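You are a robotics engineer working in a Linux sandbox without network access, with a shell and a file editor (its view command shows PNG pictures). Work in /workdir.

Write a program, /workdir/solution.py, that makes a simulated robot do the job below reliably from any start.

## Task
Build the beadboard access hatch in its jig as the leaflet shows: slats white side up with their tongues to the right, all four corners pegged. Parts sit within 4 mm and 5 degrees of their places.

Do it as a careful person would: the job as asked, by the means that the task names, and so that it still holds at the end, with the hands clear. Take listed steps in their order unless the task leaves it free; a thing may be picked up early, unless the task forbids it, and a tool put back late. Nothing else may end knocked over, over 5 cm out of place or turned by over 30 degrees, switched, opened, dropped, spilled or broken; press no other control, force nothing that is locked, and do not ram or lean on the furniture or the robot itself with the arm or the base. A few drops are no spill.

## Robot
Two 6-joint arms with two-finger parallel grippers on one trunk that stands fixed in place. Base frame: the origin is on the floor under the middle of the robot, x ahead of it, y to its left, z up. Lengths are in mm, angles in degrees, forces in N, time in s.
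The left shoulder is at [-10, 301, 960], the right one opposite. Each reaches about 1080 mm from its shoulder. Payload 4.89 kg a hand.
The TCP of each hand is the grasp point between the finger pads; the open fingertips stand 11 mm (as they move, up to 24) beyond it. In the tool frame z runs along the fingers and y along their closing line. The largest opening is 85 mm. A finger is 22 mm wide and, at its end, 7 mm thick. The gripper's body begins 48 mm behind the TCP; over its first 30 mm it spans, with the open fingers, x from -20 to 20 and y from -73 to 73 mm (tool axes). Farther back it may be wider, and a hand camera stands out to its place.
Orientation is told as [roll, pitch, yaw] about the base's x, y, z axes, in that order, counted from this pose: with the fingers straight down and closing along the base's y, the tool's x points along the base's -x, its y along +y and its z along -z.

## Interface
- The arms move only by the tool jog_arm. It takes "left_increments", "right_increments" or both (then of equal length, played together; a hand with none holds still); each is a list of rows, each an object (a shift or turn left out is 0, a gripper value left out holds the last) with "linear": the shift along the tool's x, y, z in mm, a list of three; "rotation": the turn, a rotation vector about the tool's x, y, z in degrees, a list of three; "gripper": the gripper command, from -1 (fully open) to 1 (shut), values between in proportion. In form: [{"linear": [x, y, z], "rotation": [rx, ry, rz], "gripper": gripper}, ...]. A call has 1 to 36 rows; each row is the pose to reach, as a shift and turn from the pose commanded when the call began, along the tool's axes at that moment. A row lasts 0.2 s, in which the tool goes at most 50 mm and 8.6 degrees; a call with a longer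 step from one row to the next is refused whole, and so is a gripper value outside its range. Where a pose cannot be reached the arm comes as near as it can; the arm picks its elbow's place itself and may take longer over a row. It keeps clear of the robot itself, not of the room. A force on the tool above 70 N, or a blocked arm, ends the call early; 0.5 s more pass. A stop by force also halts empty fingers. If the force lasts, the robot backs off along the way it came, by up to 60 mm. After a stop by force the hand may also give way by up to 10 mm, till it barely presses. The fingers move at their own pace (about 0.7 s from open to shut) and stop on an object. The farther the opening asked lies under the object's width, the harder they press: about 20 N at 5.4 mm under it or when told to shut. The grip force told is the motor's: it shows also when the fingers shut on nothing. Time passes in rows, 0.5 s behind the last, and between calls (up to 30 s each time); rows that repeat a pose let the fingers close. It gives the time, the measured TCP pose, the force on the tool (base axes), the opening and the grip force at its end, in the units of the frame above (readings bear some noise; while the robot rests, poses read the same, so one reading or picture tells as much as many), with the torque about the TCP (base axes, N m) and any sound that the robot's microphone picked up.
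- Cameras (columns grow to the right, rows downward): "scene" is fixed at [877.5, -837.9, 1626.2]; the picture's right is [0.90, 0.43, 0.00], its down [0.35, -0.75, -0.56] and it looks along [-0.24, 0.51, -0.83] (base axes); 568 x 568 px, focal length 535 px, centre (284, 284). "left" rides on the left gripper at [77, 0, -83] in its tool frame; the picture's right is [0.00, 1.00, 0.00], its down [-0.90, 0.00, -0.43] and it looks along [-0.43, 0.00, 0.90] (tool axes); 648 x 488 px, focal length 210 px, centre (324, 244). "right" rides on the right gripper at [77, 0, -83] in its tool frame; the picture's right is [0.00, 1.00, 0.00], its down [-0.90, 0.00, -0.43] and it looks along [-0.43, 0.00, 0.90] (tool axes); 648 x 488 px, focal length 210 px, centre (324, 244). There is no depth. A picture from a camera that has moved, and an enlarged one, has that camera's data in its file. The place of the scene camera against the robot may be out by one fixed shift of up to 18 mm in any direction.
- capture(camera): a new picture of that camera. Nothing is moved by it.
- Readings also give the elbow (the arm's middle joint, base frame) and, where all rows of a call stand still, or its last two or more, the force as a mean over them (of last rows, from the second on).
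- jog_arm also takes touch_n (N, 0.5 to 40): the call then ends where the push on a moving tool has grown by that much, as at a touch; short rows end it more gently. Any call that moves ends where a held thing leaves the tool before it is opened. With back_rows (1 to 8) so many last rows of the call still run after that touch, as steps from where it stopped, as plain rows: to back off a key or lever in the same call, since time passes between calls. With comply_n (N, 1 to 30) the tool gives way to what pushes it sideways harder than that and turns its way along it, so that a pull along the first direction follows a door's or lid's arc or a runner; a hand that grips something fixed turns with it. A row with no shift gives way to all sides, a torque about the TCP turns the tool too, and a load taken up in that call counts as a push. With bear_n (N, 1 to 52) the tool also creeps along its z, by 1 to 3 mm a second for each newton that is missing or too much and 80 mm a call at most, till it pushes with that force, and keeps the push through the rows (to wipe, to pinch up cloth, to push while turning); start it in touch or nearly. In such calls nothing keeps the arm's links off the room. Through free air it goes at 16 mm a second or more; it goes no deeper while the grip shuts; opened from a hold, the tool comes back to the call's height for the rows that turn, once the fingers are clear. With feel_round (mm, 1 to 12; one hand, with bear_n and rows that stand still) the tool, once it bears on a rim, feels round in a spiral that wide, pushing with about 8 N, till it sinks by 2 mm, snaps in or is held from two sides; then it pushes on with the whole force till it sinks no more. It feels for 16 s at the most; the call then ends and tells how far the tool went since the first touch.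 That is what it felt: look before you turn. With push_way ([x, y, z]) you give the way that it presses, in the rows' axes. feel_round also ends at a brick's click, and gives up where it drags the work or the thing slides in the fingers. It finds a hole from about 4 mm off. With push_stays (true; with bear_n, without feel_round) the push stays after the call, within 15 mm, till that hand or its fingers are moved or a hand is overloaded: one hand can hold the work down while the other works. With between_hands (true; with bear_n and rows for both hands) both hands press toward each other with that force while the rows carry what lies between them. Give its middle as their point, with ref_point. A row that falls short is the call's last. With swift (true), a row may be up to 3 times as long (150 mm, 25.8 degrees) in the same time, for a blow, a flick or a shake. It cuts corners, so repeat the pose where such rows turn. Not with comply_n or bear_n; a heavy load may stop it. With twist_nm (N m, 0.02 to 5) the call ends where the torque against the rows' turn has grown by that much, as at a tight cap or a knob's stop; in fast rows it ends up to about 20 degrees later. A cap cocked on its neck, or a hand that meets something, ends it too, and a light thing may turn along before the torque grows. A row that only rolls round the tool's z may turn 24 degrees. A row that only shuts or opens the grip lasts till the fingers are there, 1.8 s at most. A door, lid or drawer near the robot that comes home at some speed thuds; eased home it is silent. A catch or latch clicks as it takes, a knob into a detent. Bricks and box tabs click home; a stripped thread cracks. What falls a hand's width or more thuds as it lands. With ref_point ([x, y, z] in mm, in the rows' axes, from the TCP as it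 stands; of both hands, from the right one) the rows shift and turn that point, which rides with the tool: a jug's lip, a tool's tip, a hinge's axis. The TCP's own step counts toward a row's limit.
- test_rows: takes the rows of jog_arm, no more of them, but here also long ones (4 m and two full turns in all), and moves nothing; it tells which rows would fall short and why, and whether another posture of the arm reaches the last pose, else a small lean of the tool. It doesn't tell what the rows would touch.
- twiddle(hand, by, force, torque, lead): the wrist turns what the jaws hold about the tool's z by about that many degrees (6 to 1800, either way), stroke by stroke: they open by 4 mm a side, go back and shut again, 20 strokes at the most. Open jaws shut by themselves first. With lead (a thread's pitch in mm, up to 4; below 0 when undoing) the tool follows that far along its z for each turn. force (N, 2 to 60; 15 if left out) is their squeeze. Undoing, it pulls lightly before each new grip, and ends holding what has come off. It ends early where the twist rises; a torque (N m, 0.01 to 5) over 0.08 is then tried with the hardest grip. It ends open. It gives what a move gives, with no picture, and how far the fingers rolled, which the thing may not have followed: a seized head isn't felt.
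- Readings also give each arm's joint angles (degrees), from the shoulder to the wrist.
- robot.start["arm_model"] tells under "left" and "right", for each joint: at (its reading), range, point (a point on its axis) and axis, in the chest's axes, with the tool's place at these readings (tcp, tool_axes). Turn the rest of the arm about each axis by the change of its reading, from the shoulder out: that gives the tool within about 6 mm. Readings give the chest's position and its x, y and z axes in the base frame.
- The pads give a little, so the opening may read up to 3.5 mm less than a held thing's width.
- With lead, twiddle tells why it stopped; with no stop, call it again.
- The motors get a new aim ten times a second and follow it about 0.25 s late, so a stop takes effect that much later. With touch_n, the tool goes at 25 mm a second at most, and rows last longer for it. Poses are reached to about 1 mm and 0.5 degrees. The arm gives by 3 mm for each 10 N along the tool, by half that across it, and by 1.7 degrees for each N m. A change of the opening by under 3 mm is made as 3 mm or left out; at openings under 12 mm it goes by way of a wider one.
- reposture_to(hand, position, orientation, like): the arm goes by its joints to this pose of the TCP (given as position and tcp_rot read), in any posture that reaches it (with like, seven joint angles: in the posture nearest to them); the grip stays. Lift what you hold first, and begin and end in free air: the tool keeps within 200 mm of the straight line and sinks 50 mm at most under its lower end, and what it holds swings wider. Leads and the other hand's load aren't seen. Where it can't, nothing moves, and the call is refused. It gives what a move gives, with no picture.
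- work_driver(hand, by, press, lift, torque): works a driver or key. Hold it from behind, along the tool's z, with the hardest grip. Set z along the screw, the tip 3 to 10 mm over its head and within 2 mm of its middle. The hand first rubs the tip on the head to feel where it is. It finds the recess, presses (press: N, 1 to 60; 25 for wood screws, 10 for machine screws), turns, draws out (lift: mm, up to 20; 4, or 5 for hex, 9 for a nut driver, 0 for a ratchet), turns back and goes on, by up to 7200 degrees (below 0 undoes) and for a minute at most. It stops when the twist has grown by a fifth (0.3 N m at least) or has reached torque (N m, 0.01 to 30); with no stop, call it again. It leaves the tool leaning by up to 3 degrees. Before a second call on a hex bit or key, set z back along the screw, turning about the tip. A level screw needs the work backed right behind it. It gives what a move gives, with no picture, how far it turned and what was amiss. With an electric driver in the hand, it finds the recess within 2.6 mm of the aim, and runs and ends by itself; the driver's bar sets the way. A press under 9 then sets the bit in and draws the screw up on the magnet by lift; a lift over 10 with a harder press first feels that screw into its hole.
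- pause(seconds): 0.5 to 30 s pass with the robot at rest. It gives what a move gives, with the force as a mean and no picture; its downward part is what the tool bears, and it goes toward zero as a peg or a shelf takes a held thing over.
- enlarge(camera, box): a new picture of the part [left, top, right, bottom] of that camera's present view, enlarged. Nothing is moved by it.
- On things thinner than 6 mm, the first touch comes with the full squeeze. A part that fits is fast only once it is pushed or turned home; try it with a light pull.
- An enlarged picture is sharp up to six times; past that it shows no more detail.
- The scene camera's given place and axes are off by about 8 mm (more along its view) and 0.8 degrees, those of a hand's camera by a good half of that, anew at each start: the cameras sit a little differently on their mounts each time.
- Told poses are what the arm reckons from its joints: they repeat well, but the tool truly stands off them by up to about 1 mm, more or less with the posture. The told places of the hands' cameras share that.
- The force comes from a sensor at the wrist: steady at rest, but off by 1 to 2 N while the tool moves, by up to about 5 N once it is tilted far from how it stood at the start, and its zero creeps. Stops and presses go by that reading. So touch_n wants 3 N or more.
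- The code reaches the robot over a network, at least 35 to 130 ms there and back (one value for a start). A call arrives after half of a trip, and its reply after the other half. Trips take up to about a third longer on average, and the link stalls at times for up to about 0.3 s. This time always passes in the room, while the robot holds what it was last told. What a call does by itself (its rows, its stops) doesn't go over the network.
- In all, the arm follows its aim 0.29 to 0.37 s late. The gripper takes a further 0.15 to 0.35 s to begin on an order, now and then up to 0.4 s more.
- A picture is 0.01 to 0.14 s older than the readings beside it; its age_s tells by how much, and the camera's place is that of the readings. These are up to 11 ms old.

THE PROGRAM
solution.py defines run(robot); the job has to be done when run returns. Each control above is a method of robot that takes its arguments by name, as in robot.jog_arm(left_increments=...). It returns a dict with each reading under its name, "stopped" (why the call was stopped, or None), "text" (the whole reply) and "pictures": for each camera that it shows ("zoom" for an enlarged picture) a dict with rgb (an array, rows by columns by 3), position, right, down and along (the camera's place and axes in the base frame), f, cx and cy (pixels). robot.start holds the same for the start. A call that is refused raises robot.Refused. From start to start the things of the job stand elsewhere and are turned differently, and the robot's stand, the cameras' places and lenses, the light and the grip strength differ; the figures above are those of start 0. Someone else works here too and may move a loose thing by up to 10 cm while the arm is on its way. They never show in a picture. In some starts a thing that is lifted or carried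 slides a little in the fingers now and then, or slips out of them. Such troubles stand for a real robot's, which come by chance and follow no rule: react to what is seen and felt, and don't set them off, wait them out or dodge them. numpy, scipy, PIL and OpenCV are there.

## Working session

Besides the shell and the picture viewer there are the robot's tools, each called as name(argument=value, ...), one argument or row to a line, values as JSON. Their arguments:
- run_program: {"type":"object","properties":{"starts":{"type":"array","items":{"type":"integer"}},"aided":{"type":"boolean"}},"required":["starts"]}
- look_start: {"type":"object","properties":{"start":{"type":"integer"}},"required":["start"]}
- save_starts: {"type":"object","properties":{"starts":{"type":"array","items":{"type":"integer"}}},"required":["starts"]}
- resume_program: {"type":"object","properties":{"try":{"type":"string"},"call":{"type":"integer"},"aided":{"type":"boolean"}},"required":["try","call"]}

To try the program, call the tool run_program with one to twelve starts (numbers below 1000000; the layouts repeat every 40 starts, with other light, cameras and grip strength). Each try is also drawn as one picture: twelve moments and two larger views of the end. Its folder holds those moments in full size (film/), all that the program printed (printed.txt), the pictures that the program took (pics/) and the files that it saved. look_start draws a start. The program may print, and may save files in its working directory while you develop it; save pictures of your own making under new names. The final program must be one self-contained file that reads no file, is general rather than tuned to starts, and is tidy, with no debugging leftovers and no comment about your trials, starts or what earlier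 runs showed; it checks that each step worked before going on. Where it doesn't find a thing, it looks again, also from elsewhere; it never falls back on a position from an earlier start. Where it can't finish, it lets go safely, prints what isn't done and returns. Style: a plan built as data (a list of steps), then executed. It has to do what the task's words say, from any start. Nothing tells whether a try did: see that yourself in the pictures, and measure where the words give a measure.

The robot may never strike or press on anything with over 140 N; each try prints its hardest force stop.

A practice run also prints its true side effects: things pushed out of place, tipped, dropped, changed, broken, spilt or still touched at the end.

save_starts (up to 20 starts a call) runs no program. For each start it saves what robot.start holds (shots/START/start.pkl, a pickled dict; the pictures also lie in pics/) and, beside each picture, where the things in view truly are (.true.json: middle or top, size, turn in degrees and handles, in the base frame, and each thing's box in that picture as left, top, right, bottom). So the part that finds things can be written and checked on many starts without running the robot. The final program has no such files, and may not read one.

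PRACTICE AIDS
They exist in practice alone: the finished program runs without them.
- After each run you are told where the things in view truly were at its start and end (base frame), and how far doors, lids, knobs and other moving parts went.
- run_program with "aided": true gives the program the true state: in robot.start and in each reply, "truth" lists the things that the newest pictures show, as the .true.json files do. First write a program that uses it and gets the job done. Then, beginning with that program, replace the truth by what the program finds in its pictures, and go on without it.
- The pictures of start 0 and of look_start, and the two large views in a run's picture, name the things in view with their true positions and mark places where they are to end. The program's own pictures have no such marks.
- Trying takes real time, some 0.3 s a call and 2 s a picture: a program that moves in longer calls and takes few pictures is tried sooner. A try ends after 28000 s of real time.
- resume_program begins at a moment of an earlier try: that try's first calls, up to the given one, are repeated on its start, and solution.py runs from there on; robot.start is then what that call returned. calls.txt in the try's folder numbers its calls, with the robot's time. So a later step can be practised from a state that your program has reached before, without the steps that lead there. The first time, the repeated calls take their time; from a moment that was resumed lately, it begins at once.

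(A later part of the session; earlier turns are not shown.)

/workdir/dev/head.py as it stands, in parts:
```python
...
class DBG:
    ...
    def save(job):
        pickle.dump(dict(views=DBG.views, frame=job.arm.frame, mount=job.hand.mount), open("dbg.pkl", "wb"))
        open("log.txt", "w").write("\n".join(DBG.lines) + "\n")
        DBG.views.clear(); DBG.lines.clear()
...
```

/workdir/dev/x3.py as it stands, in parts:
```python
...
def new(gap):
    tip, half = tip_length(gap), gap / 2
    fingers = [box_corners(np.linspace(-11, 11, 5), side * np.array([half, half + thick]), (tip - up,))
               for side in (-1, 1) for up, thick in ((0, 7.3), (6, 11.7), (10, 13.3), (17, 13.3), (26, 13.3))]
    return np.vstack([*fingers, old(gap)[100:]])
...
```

run_program(
  starts=[410,413,415,417,419,421,424,427,430,433,436,439],
)

```text
start 410: the program ran to its end; ended at 763 s after 359 calls; force stops 0; side effects: none; picture: runs/042_start410/film.png
truly, at the start (base frame, mm): grooved stile middle [511.0, -21.0, 752.0], turned 35.0 degrees; tenoned rail middle [572.0, 159.0, 752.0], turned -42.0 degrees; grooved stile middle [502.0, 115.0, 752.0], turned 46.0 degrees; tenoned rail middle [670.0, 180.0, 752.0], turned -48.0 degrees; beadboard slat middle [912.0, -396.0, 755.0], turned 45.0 degrees; button peg middle [631.0, -141.0, 762.0], turned -45.0 degrees; beadboard slat middle [967.0, -341.0, 755.0], turned 45.0 degrees; button peg middle [733.0, -249.0, 757.0], turned -85.0 degrees; beadboard slat middle [1021.0, -287.0, 755.0], turned 45.0 degrees; button peg middle [670.0, -248.0, 757.0], turned 152.0 degrees; beadboard slat middle [1076.0, -232.0, 755.0], turned 45.0 degrees; button peg middle [792.0, -289.0, 757.0], turned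 120.0 degrees; leaflet middle [884.0, 201.0, 873.0], turned -47.0 degrees
truly, at the end (base frame, mm): grooved stile middle [719.0, 16.0, 764.0], turned -45.0 degrees; tenoned rail middle [729.0, -118.0, 764.0], turned -45.0 degrees; grooved stile middle [864.0, -129.0, 764.0], turned 135.0 degrees; tenoned rail middle [854.0, 6.0, 764.0], turned 135.0 degrees; beadboard slat middle [746.0, -11.0, 764.0], turned -45.0 degrees; button peg middle [661.0, -56.0, 770.0], turned -46.0 degrees; beadboard slat middle [776.0, -41.0, 764.0], turned -45.0 degrees; button peg middle [923.0, -57.0, 770.0], turned -79.0 degrees; beadboard slat middle [806.0, -71.0, 764.0], turned -45.0 degrees; button peg middle [790.0, 74.0, 770.0], turned 147.0 degrees; beadboard slat middle [837.0, -101.0, 764.0], turned -45.0 degrees; button peg middle [793.0, -187.0, 770.0], turned 119.0 degrees; leaflet middle [884.0, 201.0, 873.0], turned -47.0 degrees

start 413: the program ran to its end; ended at 730 s after 360 calls; force stops 0; side effects: none; picture: runs/042_start413/film.png
truly, at the start (base frame, mm): grooved stile middle [447.0, -13.0, 752.0], turned 51.0 degrees; tenoned rail middle [597.0, 56.0, 752.0], turned -48.0 degrees; grooved stile middle [513.0, 33.0, 752.0], turned 41.0 degrees; tenoned rail middle [635.0, 159.0, 752.0], turned 140.0 degrees; beadboard slat middle [912.0, -467.0, 755.0], turned 45.0 degrees; button peg middle [609.0, -69.0, 757.0], turned -86.0 degrees; beadboard slat middle [967.0, -412.0, 755.0], turned 45.0 degrees; button peg middle [600.0, -188.0, 757.0], turned -65.0 degrees; beadboard slat middle [1021.0, -358.0, 755.0], turned 45.0 degrees; button peg middle [699.0, -238.0, 757.0], turned 31.0 degrees; beadboard slat middle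 [1049.0, -250.0, 754.0], turned 37.0 degrees; button peg middle [607.0, -254.0, 757.0], turned 153.0 degrees; leaflet middle [897.0, 142.0, 873.0], turned -44.0 degrees
truly, at the end (base frame, mm): grooved stile middle [719.0, -55.0, 764.0], turned -45.0 degrees; tenoned rail middle [730.0, -189.0, 764.0], turned -45.0 degrees; grooved stile middle [864.0, -200.0, 764.0], turned 135.0 degrees; tenoned rail middle [854.0, -65.0, 764.0], turned 135.0 degrees; beadboard slat middle [747.0, -81.0, 764.0], turned -45.0 degrees; button peg middle [793.0, -258.0, 770.0], turned -78.0 degrees; beadboard slat middle [776.0, -111.0, 764.0], turned -45.0 degrees; button peg middle [661.0, -127.0, 770.0], turned -62.0 degrees; beadboard slat middle [806.0, -141.0, 764.0], turned -45.0 degrees; button peg middle [790.0, 3.0, 770.0], turned 32.0 degrees; beadboard slat middle [836.0, -171.0, 764.0], turned -45.0 degrees; button peg middle [922.0, -129.0, 770.0], turned 147.0 degrees; leaflet middle [897.0, 142.0, 873.0], turned -44.0 degrees
Trouble with 'slide the far rail into the left stile': the fingers did not get down round the rail

start 415: the program ran to its end; ended at 688 s after 343 calls; force stops 0; side effects: none; picture: runs/042_start415/film.png
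truly, at the start (base frame, mm): grooved stile middle [502.0, -85.0, 752.0], turned 57.0 degrees; tenoned rail middle [571.0, 76.0, 752.0], turned -45.0 degrees; grooved stile middle [522.0, 28.0, 752.0], turned 50.0 degrees; tenoned rail middle [636.0, 140.0, 752.0], turned -34.0 degrees; beadboard slat middle [912.0, -466.0, 755.0], turned 45.0 degrees; button peg middle [694.0, -227.0, 757.0], turned 66.0 degrees; beadboard slat middle [967.0, -412.0, 755.0], turned 45.0 degrees; button peg middle [612.0, -228.0, 757.0], turned 23.0 degrees; beadboard slat middle [1020.0, -358.0, 755.0], turned 47.0 degrees; button peg middle [682.0, -263.0, 762.0], turned -45.0 degrees; beadboard slat middle [1061.0, -236.0, 754.0], turned 42.0 degrees; button peg middle [706.0, -317.0, 757.0], turned -11.0 degrees; leaflet middle [941.0, 99.0, 873.0], turned -51.0 degrees
truly, at the end (base frame, mm): grooved stile middle [719.0, -55.0, 764.0], turned -45.0 degrees; tenoned rail middle [730.0, -189.0, 764.0], turned -45.0 degrees; grooved stile middle [864.0, -199.0, 764.0], turned 135.0 degrees; tenoned rail middle [854.0, -65.0, 764.0], turned 135.0 degrees; beadboard slat middle [747.0, -81.0, 764.0], turned -45.0 degrees; button peg middle [661.0, -126.0, 770.0], turned 65.0 degrees; beadboard slat middle [776.0, -111.0, 764.0], turned -45.0 degrees; button peg middle [793.0, -257.0, 770.0], turned 24.0 degrees; beadboard slat middle [807.0, -141.0, 764.0], turned -45.0 degrees; button peg middle [790.0, 3.0, 770.0], turned -45.0 degrees; beadboard slat middle [837.0, -171.0, 764.0], turned -45.0 degrees; button peg middle [922.0, -128.0, 770.0], turned -11.0 degrees; leaflet middle [941.0, 99.0, 873.0], turned -51.0 degrees

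start 417: the program ran to its end; ended at 776 s after 371 calls; force stops 0; side effects: none; picture: runs/042_start417/film.png
truly, at the start (base frame, mm): grooved stile middle [462.0, 38.0, 752.0], turned 49.0 degrees; tenoned rail middle [557.0, 150.0, 752.0], turned -46.0 degrees; grooved stile middle [499.0, 117.0, 752.0], turned 44.0 degrees; tenoned rail middle [648.0, 226.0, 752.0], turned -32.0 degrees; beadboard slat middle [912.0, -396.0, 755.0], turned 45.0 degrees; button peg middle [631.0, -141.0, 762.0], turned -45.0 degrees; beadboard slat middle [967.0, -341.0, 755.0], turned 45.0 degrees; button peg middle [661.0, -123.0, 746.0], turned 13.0 degrees; beadboard slat middle [1021.0, -287.0, 755.0], turned 45.0 degrees; button peg middle [747.0, -223.0, 757.0], turned -89.0 degrees; beadboard slat middle [1076.0, -232.0, 755.0], turned 45.0 degrees; button peg middle [849.0, -248.0, 757.0], turned -93.0 degrees; leaflet middle [956.0, 190.0, 873.0], turned -40.0 degrees
truly, at the end (base frame, mm): grooved stile middle [719.0, 16.0, 764.0], turned -45.0 degrees; tenoned rail middle [854.0, 6.0, 764.0], turned 135.0 degrees; grooved stile middle [864.0, -128.0, 764.0], turned 135.0 degrees; tenoned rail middle [730.0, -118.0, 764.0], turned -45.0 degrees; beadboard slat middle [746.0, -11.0, 764.0], turned -45.0 degrees; button peg middle [661.0, -56.0, 770.0], turned -44.0 degrees; beadboard slat middle [776.0, -41.0, 764.0], turned -45.0 degrees; button peg middle [923.0, -57.0, 770.0], turned 102.0 degrees; beadboard slat middle [806.0, -71.0, 764.0], turned -45.0 degrees; button peg middle [791.0, 74.0, 770.0], turned -44.0 degrees; beadboard slat middle [836.0, -100.0, 764.0], turned -45.0 degrees; button peg middle [793.0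, -187.0, 770.0], turned -98.0 degrees; leaflet middle [956.0, 190.0, 873.0], turned -40.0 degrees

start 419: the program ran to its end; ended at 694 s after 344 calls; force stops 0; side effects: none; picture: runs/042_start419/film.png
truly, at the start (base frame, mm): grooved stile middle [476.0, -144.0, 752.0], turned 51.0 degrees; tenoned rail middle [536.0, 41.0, 752.0], turned -45.0 degrees; grooved stile middle [445.0, 24.0, 752.0], turned -144.0 degrees; tenoned rail middle [629.0, 131.0, 752.0], turned 151.0 degrees; beadboard slat middle [877.0, -502.0, 755.0], turned 45.0 degrees; button peg middle [580.0, -292.0, 757.0], turned -75.0 degrees; beadboard slat middle [931.0, -447.0, 755.0], turned 45.0 degrees; button peg middle [626.0, -238.0, 757.0], turned -55.0 degrees; beadboard slat middle [986.0, -393.0, 755.0], turned 45.0 degrees; button peg middle [696.0, -290.0, 757.0], turned 23.0 degrees; beadboard slat middle [1037.0, -342.0, 755.0], turned 46.0 degrees; button peg middle [735.0, -422.0, 757.0], turned -109.0 degrees; leaflet middle [878.0, 115.0, 873.0], turned -45.0 degrees
truly, at the end (base frame, mm): grooved stile middle [684.0, -89.0, 764.0], turned -45.0 degrees; tenoned rail middle [694.0, -224.0, 764.0], turned -45.0 degrees; grooved stile middle [829.0, -235.0, 764.0], turned 135.0 degrees; tenoned rail middle [819.0, -100.0, 764.0], turned 135.0 degrees; beadboard slat middle [711.0, -117.0, 764.0], turned -45.0 degrees; button peg middle [887.0, -163.0, 770.0], turned -79.0 degrees; beadboard slat middle [741.0, -146.0, 764.0], turned -45.0 degrees; button peg middle [626.0, -161.0, 770.0], turned -63.0 degrees; beadboard slat middle [770.0, -177.0, 764.0], turned -45.0 degrees; button peg middle [756.0, -31.0, 770.0], turned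 24.0 degrees; beadboard slat middle [801.0, -206.0, 764.0], turned -45.0 degrees; button peg middle [758.0, -293.0, 770.0], turned -104.0 degrees; leaflet middle [878.0, 115.0, 873.0], turned -45.0 degrees
Trouble with 'lay the left stile into the jig': the stile is not where it was seen

start 421: the program ran to its end; ended at 728 s after 362 calls; force stops 0; side effects: none; picture: runs/042_start421/film.png
truly, at the start (base frame, mm): grooved stile middle [460.0, -182.0, 752.0], turned 45.0 degrees; tenoned rail middle [537.0, -39.0, 752.0], turned -40.0 degrees; grooved stile middle [393.0, -11.0, 752.0], turned 39.0 degrees; tenoned rail middle [619.0, 1.0, 752.0], turned -47.0 degrees; beadboard slat middle [797.0, -521.0, 751.0], turned 57.0 degrees; button peg middle [588.0, -346.0, 757.0], turned -155.0 degrees; beadboard slat middle [931.0, -518.0, 755.0], turned 45.0 degrees; button peg middle [632.0, -144.0, 757.0], turned -158.0 degrees; beadboard slat middle [986.0, -464.0, 755.0], turned 45.0 degrees; button peg middle [728.0, -396.0, 757.0], turned 86.0 degrees; beadboard slat middle [1017.0, -343.0, 754.0], turned 53.0 degrees; button peg middle [599.0, -401.0, 757.0], turned -104.0 degrees; leaflet middle [793.0, 96.0, 873.0], turned -34.0 degrees
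truly, at the end (base frame, mm): grooved stile middle [684.0, -161.0, 764.0], turned -45.0 degrees; tenoned rail middle [695.0, -295.0, 764.0], turned -45.0 degrees; grooved stile middle [830.0, -305.0, 764.0], turned 135.0 degrees; tenoned rail middle [819.0, -171.0, 764.0], turned 135.0 degrees; beadboard slat middle [711.0, -187.0, 764.0], turned -45.0 degrees; button peg middle [626.0, -232.0, 770.0], turned -156.0 degrees; beadboard slat middle [741.0, -217.0, 764.0], turned -45.0 degrees; button peg middle [758.0, -363.0, 770.0], turned -101.0 degrees; beadboard slat middle [771.0, -247.0, 764.0], turned -45.0 degrees; button peg middle [887.0, -233.0, 770.0], turned 83.0 degrees; beadboard slat middle [801.0, -277.0, 764.0], turned -45.0 degrees; button peg middle [755.0, -102.0, 770.0], turned -101.0 degrees; leaflet middle [793.0, 96.0, 873.0], turned -34.0 degrees
Trouble with 'slide the right stile onto the tenons': the hand was stopped on its way: stopped in row 4 (right hand): the held thing left the tool; the commanded pose is now the measured one

start 424: the program ran to its end; ended at 778 s after 377 calls; force stops 0; side effects: none; picture: runs/042_start424/film.png
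truly, at the start (base frame, mm): grooved stile middle [459.0, -119.0, 752.0], turned 51.0 degrees; tenoned rail middle [545.0, 45.0, 752.0], turned -47.0 degrees; grooved stile middle [508.0, -43.0, 752.0], turned 36.0 degrees; tenoned rail middle [606.0, 99.0, 752.0], turned -47.0 degrees; beadboard slat middle [823.0, -479.0, 755.0], turned 44.0 degrees; button peg middle [595.0, -305.0, 757.0], turned 23.0 degrees; beadboard slat middle [931.0, -447.0, 755.0], turned 45.0 degrees; button peg middle [628.0, -333.0, 757.0], turned 98.0 degrees; beadboard slat middle [986.0, -393.0, 755.0], turned 45.0 degrees; button peg middle [829.0, -375.0, 757.0], turned 0.0 degrees; beadboard slat middle [1040.0, -338.0, 755.0], turned 45.0 degrees; button peg middle [705.0, -301.0, 757.0], turned 106.0 degrees; leaflet middle [871.0, 119.0, 873.0], turned -36.0 degrees
truly, at the end (base frame, mm): grooved stile middle [684.0, -90.0, 764.0], turned -45.0 degrees; tenoned rail middle [818.0, -100.0, 764.0], turned 135.0 degrees; grooved stile middle [829.0, -235.0, 764.0], turned 135.0 degrees; tenoned rail middle [694.0, -224.0, 764.0], turned -45.0 degrees; beadboard slat middle [741.0, -146.0, 764.0], turned -45.0 degrees; button peg middle [625.0, -162.0, 770.0], turned 25.0 degrees; beadboard slat middle [711.0, -117.0, 764.0], turned -45.0 degrees; button peg middle [755.0, -32.0, 770.0], turned 101.0 degrees; beadboard slat middle [771.0, -176.0, 764.0], turned -45.0 degrees; button peg middle [757.0, -292.0, 770.0], turned -1.0 degrees; beadboard slat middle [801.0, -206.0, 764.0], turned -45.0 degrees; button peg middle [887.0, -163.0, 770.0], turned 101.0 degrees; leaflet middle [871.0, 119.0, 873.0], turned -36.0 degrees
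Trouble with 'slide the near rail into the left stile': the hand was stopped on its way: stopped in row 4 (right hand): the held thing left the tool; the commanded pose is now the measured one
Trouble with 'slide the first slat into the grooves': the hand was stopped on its way: stopped in row 4 (right hand): the held thing left the tool; the commanded pose is now the measured one

start 427: the program ran to its end; ended at 826 s after 389 calls; force stops 0; side effects: none; picture: runs/042_start427/film.png
truly, at the start (base frame, mm): grooved stile middle [448.0, 65.0, 752.0], turned 41.0 degrees; tenoned rail middle [557.0, 158.0, 752.0], turned 143.0 degrees; grooved stile middle [516.0, 92.0, 752.0], turned 45.0 degrees; tenoned rail middle [679.0, 239.0, 752.0], turned 125.0 degrees; beadboard slat middle [912.0, -396.0, 755.0], turned 45.0 degrees; button peg middle [592.0, -77.0, 757.0], turned -84.0 degrees; beadboard slat middle [967.0, -341.0, 755.0], turned 45.0 degrees; button peg middle [726.0, -189.0, 746.0], turned -179.0 degrees; beadboard slat middle [1021.0, -287.0, 755.0], turned 45.0 degrees; button peg middle [726.0, -254.0, 757.0], turned -29.0 degrees; beadboard slat middle [1076.0, -232.0, 755.0], turned 45.0 degrees; button peg middle [849.0, -248.0, 757.0], turned 154.0 degrees
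truly, at the end (base frame, mm): grooved stile middle [720.0, 15.0, 764.0], turned -45.0 degrees; tenoned rail middle [730.0, -119.0, 764.0], turned -45.0 degrees; grooved stile middle [865.0, -130.0, 764.0], turned 135.0 degrees; tenoned rail middle [855.0, 4.0, 764.0], turned 135.0 degrees; beadboard slat middle [747.0, -11.0, 764.0], turned -45.0 degrees; button peg middle [793.0, -187.0, 770.0], turned -80.0 degrees; beadboard slat middle [777.0, -41.0, 764.0], turned -45.0 degrees; button peg middle [792.0, 73.0, 770.0], turned -146.0 degrees; beadboard slat middle [807.0, -71.0, 764.0], turned -45.0 degrees; button peg middle [924.0, -59.0, 770.0], turned -87.0 degrees; beadboard slat middle [837.0, -101.0, 764.0], turned -45.0 degrees; button peg middle [661.0, -56.0, 770.0], turned 147.0 degrees; leaflet middle [940.0, 221.0, 873.0], turned -48.0 degrees

start 430: the program ran to its end; ended at 723 s after 348 calls; force stops 0; side effects: none; picture: runs/042_start430/film.png
truly, at the start (base frame, mm): grooved stile middle [448.0, -116.0, 752.0], turned 47.0 degrees; tenoned rail middle [505.0, 57.0, 752.0], turned -39.0 degrees; grooved stile middle [474.0, -25.0, 752.0], turned 40.0 degrees; tenoned rail middle [528.0, 182.0, 752.0], turned -53.0 degrees; beadboard slat middle [877.0, -502.0, 755.0], turned 45.0 degrees; button peg middle [594.0, -192.0, 757.0], turned -93.0 degrees; beadboard slat middle [931.0, -447.0, 755.0], turned 45.0 degrees; button peg middle [744.0, -339.0, 757.0], turned -123.0 degrees; beadboard slat middle [986.0, -393.0, 755.0], turned 45.0 degrees; button peg middle [613.0, -302.0, 757.0], turned 8.0 degrees; beadboard slat middle [1040.0, -338.0, 755.0], turned 45.0 degrees; button peg middle [706.0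, -351.0, 757.0], turned 11.0 degrees; leaflet middle [913.0, 71.0, 873.0], turned -56.0 degrees
truly, at the end (base frame, mm): grooved stile middle [684.0, -90.0, 764.0], turned -45.0 degrees; tenoned rail middle [694.0, -224.0, 764.0], turned -45.0 degrees; grooved stile middle [829.0, -234.0, 764.0], turned 135.0 degrees; tenoned rail middle [819.0, -100.0, 764.0], turned 135.0 degrees; beadboard slat middle [741.0, -146.0, 764.0], turned -45.0 degrees; button peg middle [758.0, -292.0, 770.0], turned -95.0 degrees; beadboard slat middle [711.0, -116.0, 764.0], turned -45.0 degrees; button peg middle [626.0, -161.0, 770.0], turned -119.0 degrees; beadboard slat middle [771.0, -176.0, 764.0], turned -45.0 degrees; button peg middle [756.0, -32.0, 770.0], turned 10.0 degrees; beadboard slat middle [801.0, -206.0, 764.0], turned -45.0 degrees; button peg middle [887.0, -163.0, 770.0], turned 8.0 degrees; leaflet middle [913.0, 71.0, 873.0], turned -56.0 degrees
Trouble with 'slide the first slat into the grooves': the hand was stopped on its way: stopped in row 3 (right hand): the held thing left the tool; the commanded pose is now the measured one

start 433: the program ran to its end; ended at 735 s after 340 calls; force stops 0; side effects: none; picture: runs/042_start433/film.png
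truly, at the start (base frame, mm): grooved stile middle [448.0, -155.0, 752.0], turned 51.0 degrees; tenoned rail middle [561.0, -50.0, 752.0], turned -41.0 degrees; grooved stile middle [480.0, -73.0, 752.0], turned 48.0 degrees; tenoned rail middle [615.0, 37.0, 752.0], turned -35.0 degrees; beadboard slat middle [877.0, -572.0, 755.0], turned 45.0 degrees; button peg middle [648.0, -322.0, 757.0], turned -62.0 degrees; beadboard slat middle [931.0, -518.0, 755.0], turned 45.0 degrees; button peg middle [584.0, -272.0, 757.0], turned 83.0 degrees; beadboard slat middle [986.0, -464.0, 755.0], turned 45.0 degrees; button peg middle [762.0, -485.0, 757.0], turned 33.0 degrees; beadboard slat middle [1040.0, -409.0, 755.0], turned 45.0 degrees; button peg middle [781.0, -519.0, 757.0], turned -91.0 degrees; leaflet middle [904.0, 12.0, 873.0], turned -38.0 degrees
truly, at the end (base frame, mm): grooved stile middle [684.0, -160.0, 764.0], turned -45.0 degrees; tenoned rail middle [694.0, -295.0, 764.0], turned -45.0 degrees; grooved stile middle [829.0, -305.0, 764.0], turned 135.0 degrees; tenoned rail middle [819.0, -171.0, 764.0], turned 135.0 degrees; beadboard slat middle [711.0, -187.0, 764.0], turned -45.0 degrees; button peg middle [756.0, -102.0, 770.0], turned -60.0 degrees; beadboard slat middle [741.0, -217.0, 764.0], turned -45.0 degrees; button peg middle [626.0, -232.0, 770.0], turned 67.0 degrees; beadboard slat middle [771.0, -247.0, 764.0], turned -45.0 degrees; button peg middle [887.0, -234.0, 770.0], turned 34.0 degrees; beadboard slat middle [801.0, -277.0, 764.0], turned -45.0 degrees; button peg middle [757.0, -364.0, 770.0], turned -89.0 degrees; leaflet middle [904.0, 12.0, 873.0], turned -38.0 degrees
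Trouble with 'lay the left stile into the jig': the stile is not where it was seen

start 436: the program ran to its end; ended at 709 s after 349 calls; force stops 0; side effects: none; picture: runs/042_start436/film.png
truly, at the start (base frame, mm): grooved stile middle [490.0, 8.0, 752.0], turned 50.0 degrees; tenoned rail middle [587.0, 146.0, 752.0], turned -43.0 degrees; grooved stile middle [508.0, 103.0, 752.0], turned 44.0 degrees; tenoned rail middle [639.0, 198.0, 752.0], turned -47.0 degrees; beadboard slat middle [858.0, -368.0, 754.0], turned 49.0 degrees; button peg middle [593.0, -89.0, 757.0], turned -23.0 degrees; beadboard slat middle [925.0, -296.0, 754.0], turned 36.0 degrees; button peg middle [615.0, -172.0, 757.0], turned 5.0 degrees; beadboard slat middle [1021.0, -287.0, 755.0], turned 45.0 degrees; button peg middle [777.0, -293.0, 757.0], turned -14.0 degrees; beadboard slat middle [1057.0, -169.0, 754.0], turned 49.0 degrees; button peg middle [732.0, -246.0, 756.0], turned 124.0 degrees; leaflet middle [798.0, 265.0, 873.0], turned -39.0 degrees
truly, at the end (base frame, mm): grooved stile middle [720.0, 16.0, 764.0], turned -45.0 degrees; tenoned rail middle [730.0, -118.0, 764.0], turned -45.0 degrees; grooved stile middle [864.0, -129.0, 764.0], turned 135.0 degrees; tenoned rail middle [854.0, 6.0, 764.0], turned 135.0 degrees; beadboard slat middle [747.0, -11.0, 764.0], turned -45.0 degrees; button peg middle [793.0, -187.0, 770.0], turned -25.0 degrees; beadboard slat middle [777.0, -40.0, 764.0], turned -45.0 degrees; button peg middle [923.0, -58.0, 770.0], turned 13.0 degrees; beadboard slat middle [807.0, -70.0, 764.0], turned -45.0 degrees; button peg middle [661.0, -55.0, 770.0], turned -12.0 degrees; beadboard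 slat middle [837.0, -100.0, 764.0], turned -45.0 degrees; button peg middle [791.0, 74.0, 770.0], turned 57.0 degrees; leaflet middle [798.0, 265.0, 873.0], turned -39.0 degrees

start 439: the program ran to its end; ended at 706 s after 354 calls; force stops 0; side effects: none; picture: runs/042_start439/film.png
truly, at the start (base frame, mm): grooved stile middle [472.0, 12.0, 752.0], turned 44.0 degrees; tenoned rail middle [544.0, 176.0, 752.0], turned 127.0 degrees; grooved stile middle [514.0, 84.0, 752.0], turned 47.0 degrees; tenoned rail middle [612.0, 250.0, 752.0], turned -50.0 degrees; beadboard slat middle [912.0, -396.0, 755.0], turned 45.0 degrees; button peg middle [632.0, -103.0, 757.0], turned 83.0 degrees; beadboard slat middle [967.0, -341.0, 755.0], turned 45.0 degrees; button peg middle [718.0, -185.0, 757.0], turned -70.0 degrees; beadboard slat middle [1023.0, -286.0, 755.0], turned 44.0 degrees; button peg middle [688.0, -148.0, 757.0], turned 160.0 degrees; beadboard slat middle [1033.0, -186.0, 754.0], turned 52.0 degrees; button peg middle [770.0, -256.0, 757.0], turned 164.0 degrees; leaflet middle [936.0, 183.0, 873.0], turned -34.0 degrees
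truly, at the end (base frame, mm): grooved stile middle [719.0, 16.0, 764.0], turned -45.0 degrees; tenoned rail middle [729.0, -119.0, 764.0], turned -45.0 degrees; grooved stile middle [864.0, -129.0, 764.0], turned 135.0 degrees; tenoned rail middle [854.0, 6.0, 764.0], turned 135.0 degrees; beadboard slat middle [747.0, -10.0, 764.0], turned -45.0 degrees; button peg middle [792.0, -187.0, 770.0], turned 78.0 degrees; beadboard slat middle [776.0, -41.0, 764.0], turned -45.0 degrees; button peg middle [790.0, 74.0, 770.0], turned -74.0 degrees; beadboard slat middle [806.0, -70.0, 764.0], turned -45.0 degrees; button peg middle [922.0, -58.0, 770.0], turned 164.0 degrees; beadboard slat middle [836.0, -100.0, 764.0], turned -45.0 degrees; button peg middle [661.0, -56.0, 770.0], turned 169.0 degrees; leaflet middle [936.0, 183.0, 873.0], turned -34.0 degrees
Trouble with 'slide the third slat into the grooves': the hand was stopped on its way: stopped in row 6 (right hand): the held thing left the tool; the commanded pose is now the measured one
```

```bash
cd /workdir && python3 - <<'E'
import numpy as np
from PIL import Image, ImageDraw
ends={410:"719,16 729,-118 864,-129 854,6 746,-11 776,-41 806,-71 837,-101 661,-56 923,-57 790,74 793,-187",
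413:"719,-55 730,-189 864,-200 854,-65 747,-81 776,-111 806,-141 836,-171 793,-258 661,-127 790,3 922,-129",
415:"719,-55 730,-189 864,-199 854,-65 747,-81 776,-111 807,-141 837,-171 661,-126 793,-257 790,3 922,-128",
417:"719,16 854,6 864,-128 730,-118 746,-11 776,-41 806,-71 836,-100 661,-56 923,-57 791,74 793,-187",
419:"684,-89 694,-224 829,-235 819,-100 711,-117 741,-146 770,-177 801,-206 887,-163 626,-161 756,-31 758,-293",
421:"684,-161 695,-295 830,-305 819,-171 711,-187 741,-217 771,-247 801,-277 626,-232 758,-363 887,-233 755,-102",
424:"684,-90 818,-100 829,-235 694,-224 741,-146 711,-117 771,-176 801,-206 625,-162 755,-32 757,-292 887,-163",
427:"720,15 730,-119 865,-130 855,4 747,-11 777,-41 807,-71 837,-101 793,-187 792,73 924,-59 661,-56",
430:"684,-90 694,-224 829,-234 819,-100 741,-146 711,-116 771,-176 801,-206 758,-292 626,-161 756,-32 887,-163",
433:"684,-160 694,-295 829,-305 819,-171 711,-187 741,-217 771,-247 801,-277 756,-102 626,-232 887,-234 757,-364",
436:"720,16 730,-118 864,-129 854,6 747,-11 777,-40 807,-70 837,-100 793,-187 923,-58 661,-55 791,74",
439:"719,16 729,-119 864,-129 854,6 747,-10 776,-41 806,-70 836,-100 792,-187 790,74 922,-58 661,-56"}
nom=np.array([(22.5,0),(227.5,0),(125,87.5),(125,-87.5),*[(60.5+42.2*k,0) for k in range(4)],*[(x,y) for x in (32,218) for y in (91.5,-91.5)]])
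R=np.array([[1,1],[-1,1]])/2**.5
origins=[np.array([702.9,31.9])+o for o in ([0,0],[0,-70.7],[-35.4,-106.1],[-35.4,-176.8])]
for s,t in ends.items():
    P=np.array([list(map(float,p.split(','))) for p in t.split()])
    O=min(origins,key=lambda o:np.linalg.norm(P[0]-o))
    d=np.linalg.norm(P[:,None]-(O+nom@R.T)[None],axis=2)
    print(s,'worst %.1f mm'%d.min(1).max(),'all places filled',len(set(d.argmin(1)))==12)
im=Image.new('RGB',(4*470,3*354))
for k,s in enumerate(ends):
    import glob
    a=Image.open(sorted(glob.glob(f'runs/042_start{s}/pics/*_right.png'))[-1]).convert('RGB').resize((470,354))
    ImageDraw.Draw(a).text((4,4),str(s),fill=(255,255,0)); im.paste(a,(k%4*470,k//4*354))
im.save('/tmp/ends.png')
E
cmp solution.py runs/042_start410/solution.py && echo "solution.py is the file that was run"; cat runs/042_*/printed.txt | grep -c "left the tool"
```

```text
410 worst 1.9 mm all places filled True
413 worst 1.4 mm all places filled True
415 worst 1.8 mm all places filled True
417 worst 1.4 mm all places filled True
419 worst 1.6 mm all places filled True
421 worst 1.8 mm all places filled True
424 worst 1.3 mm all places filled True
427 worst 2.7 mm all places filled True
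430 worst 1.5 mm all places filled True
433 worst 1.4 mm all places filled True
436 worst 1.8 mm all places filled True
439 worst 1.6 mm all places filled True
solution.py is the file that was run
5
```

View /tmp/ends.png

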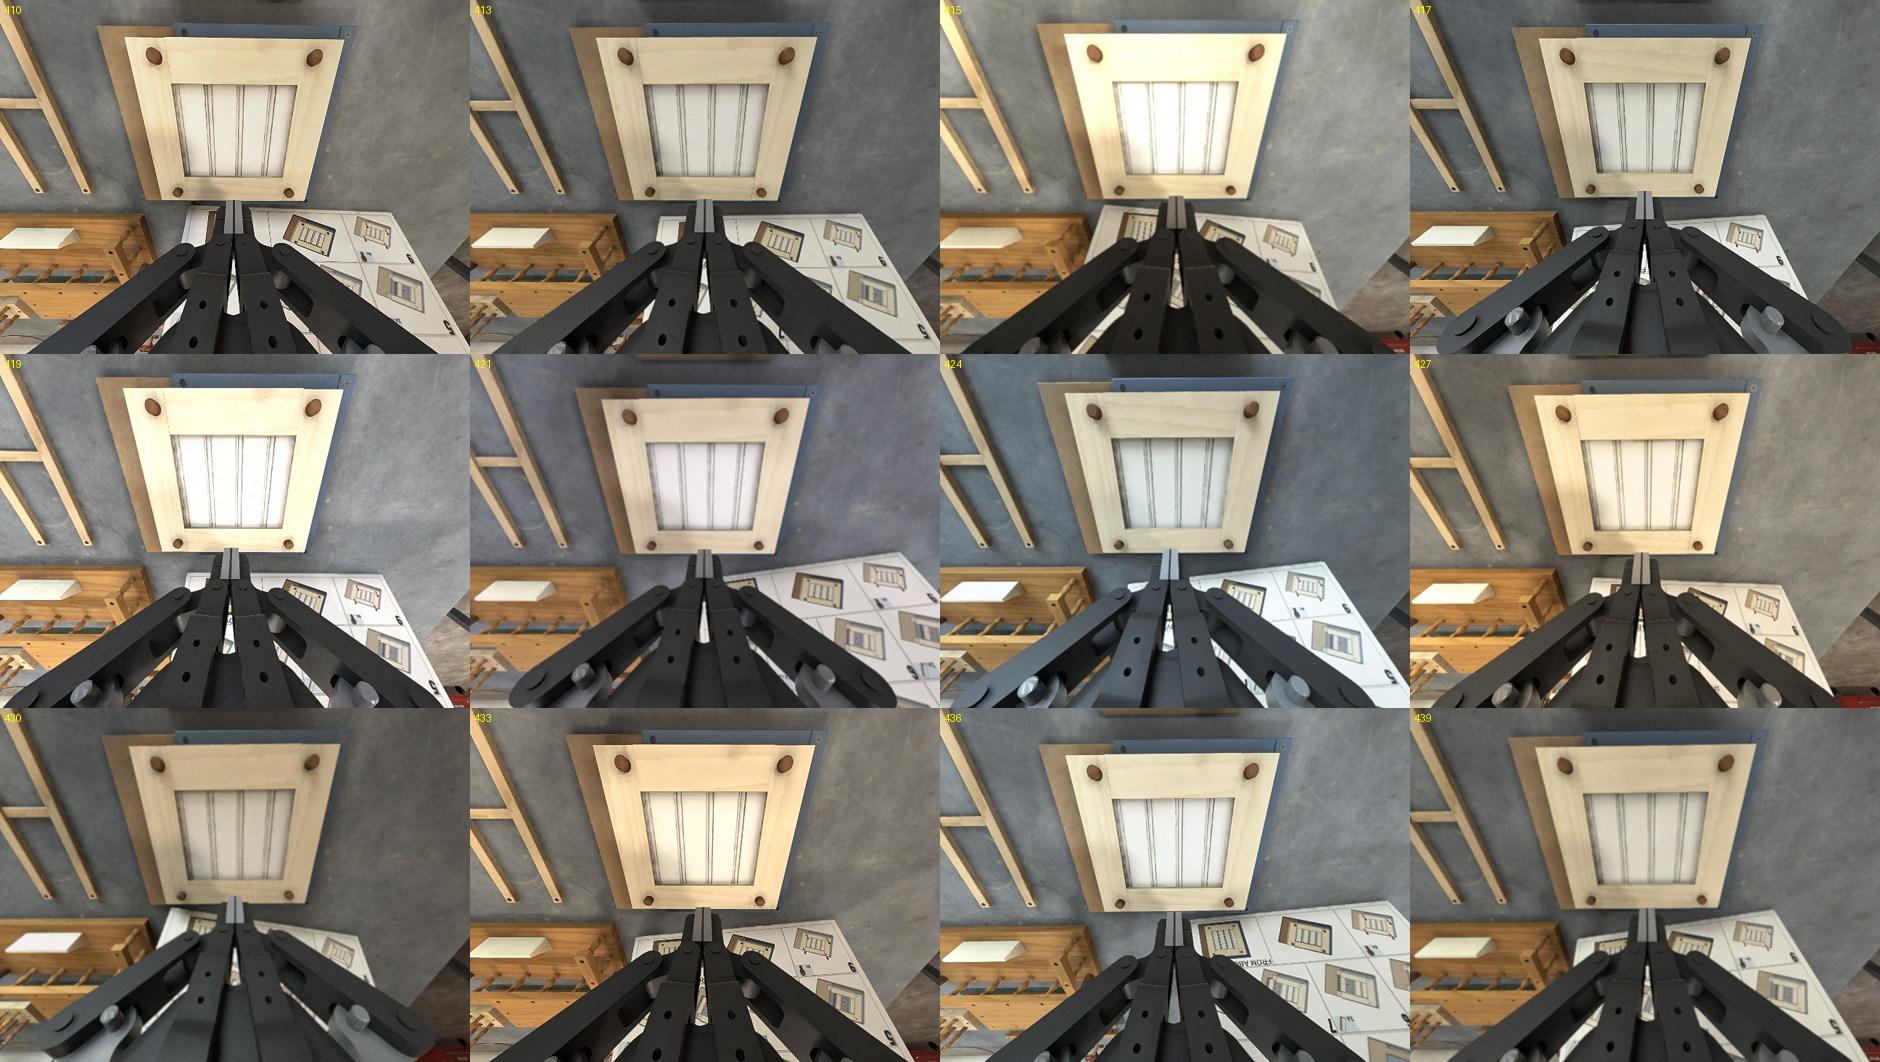

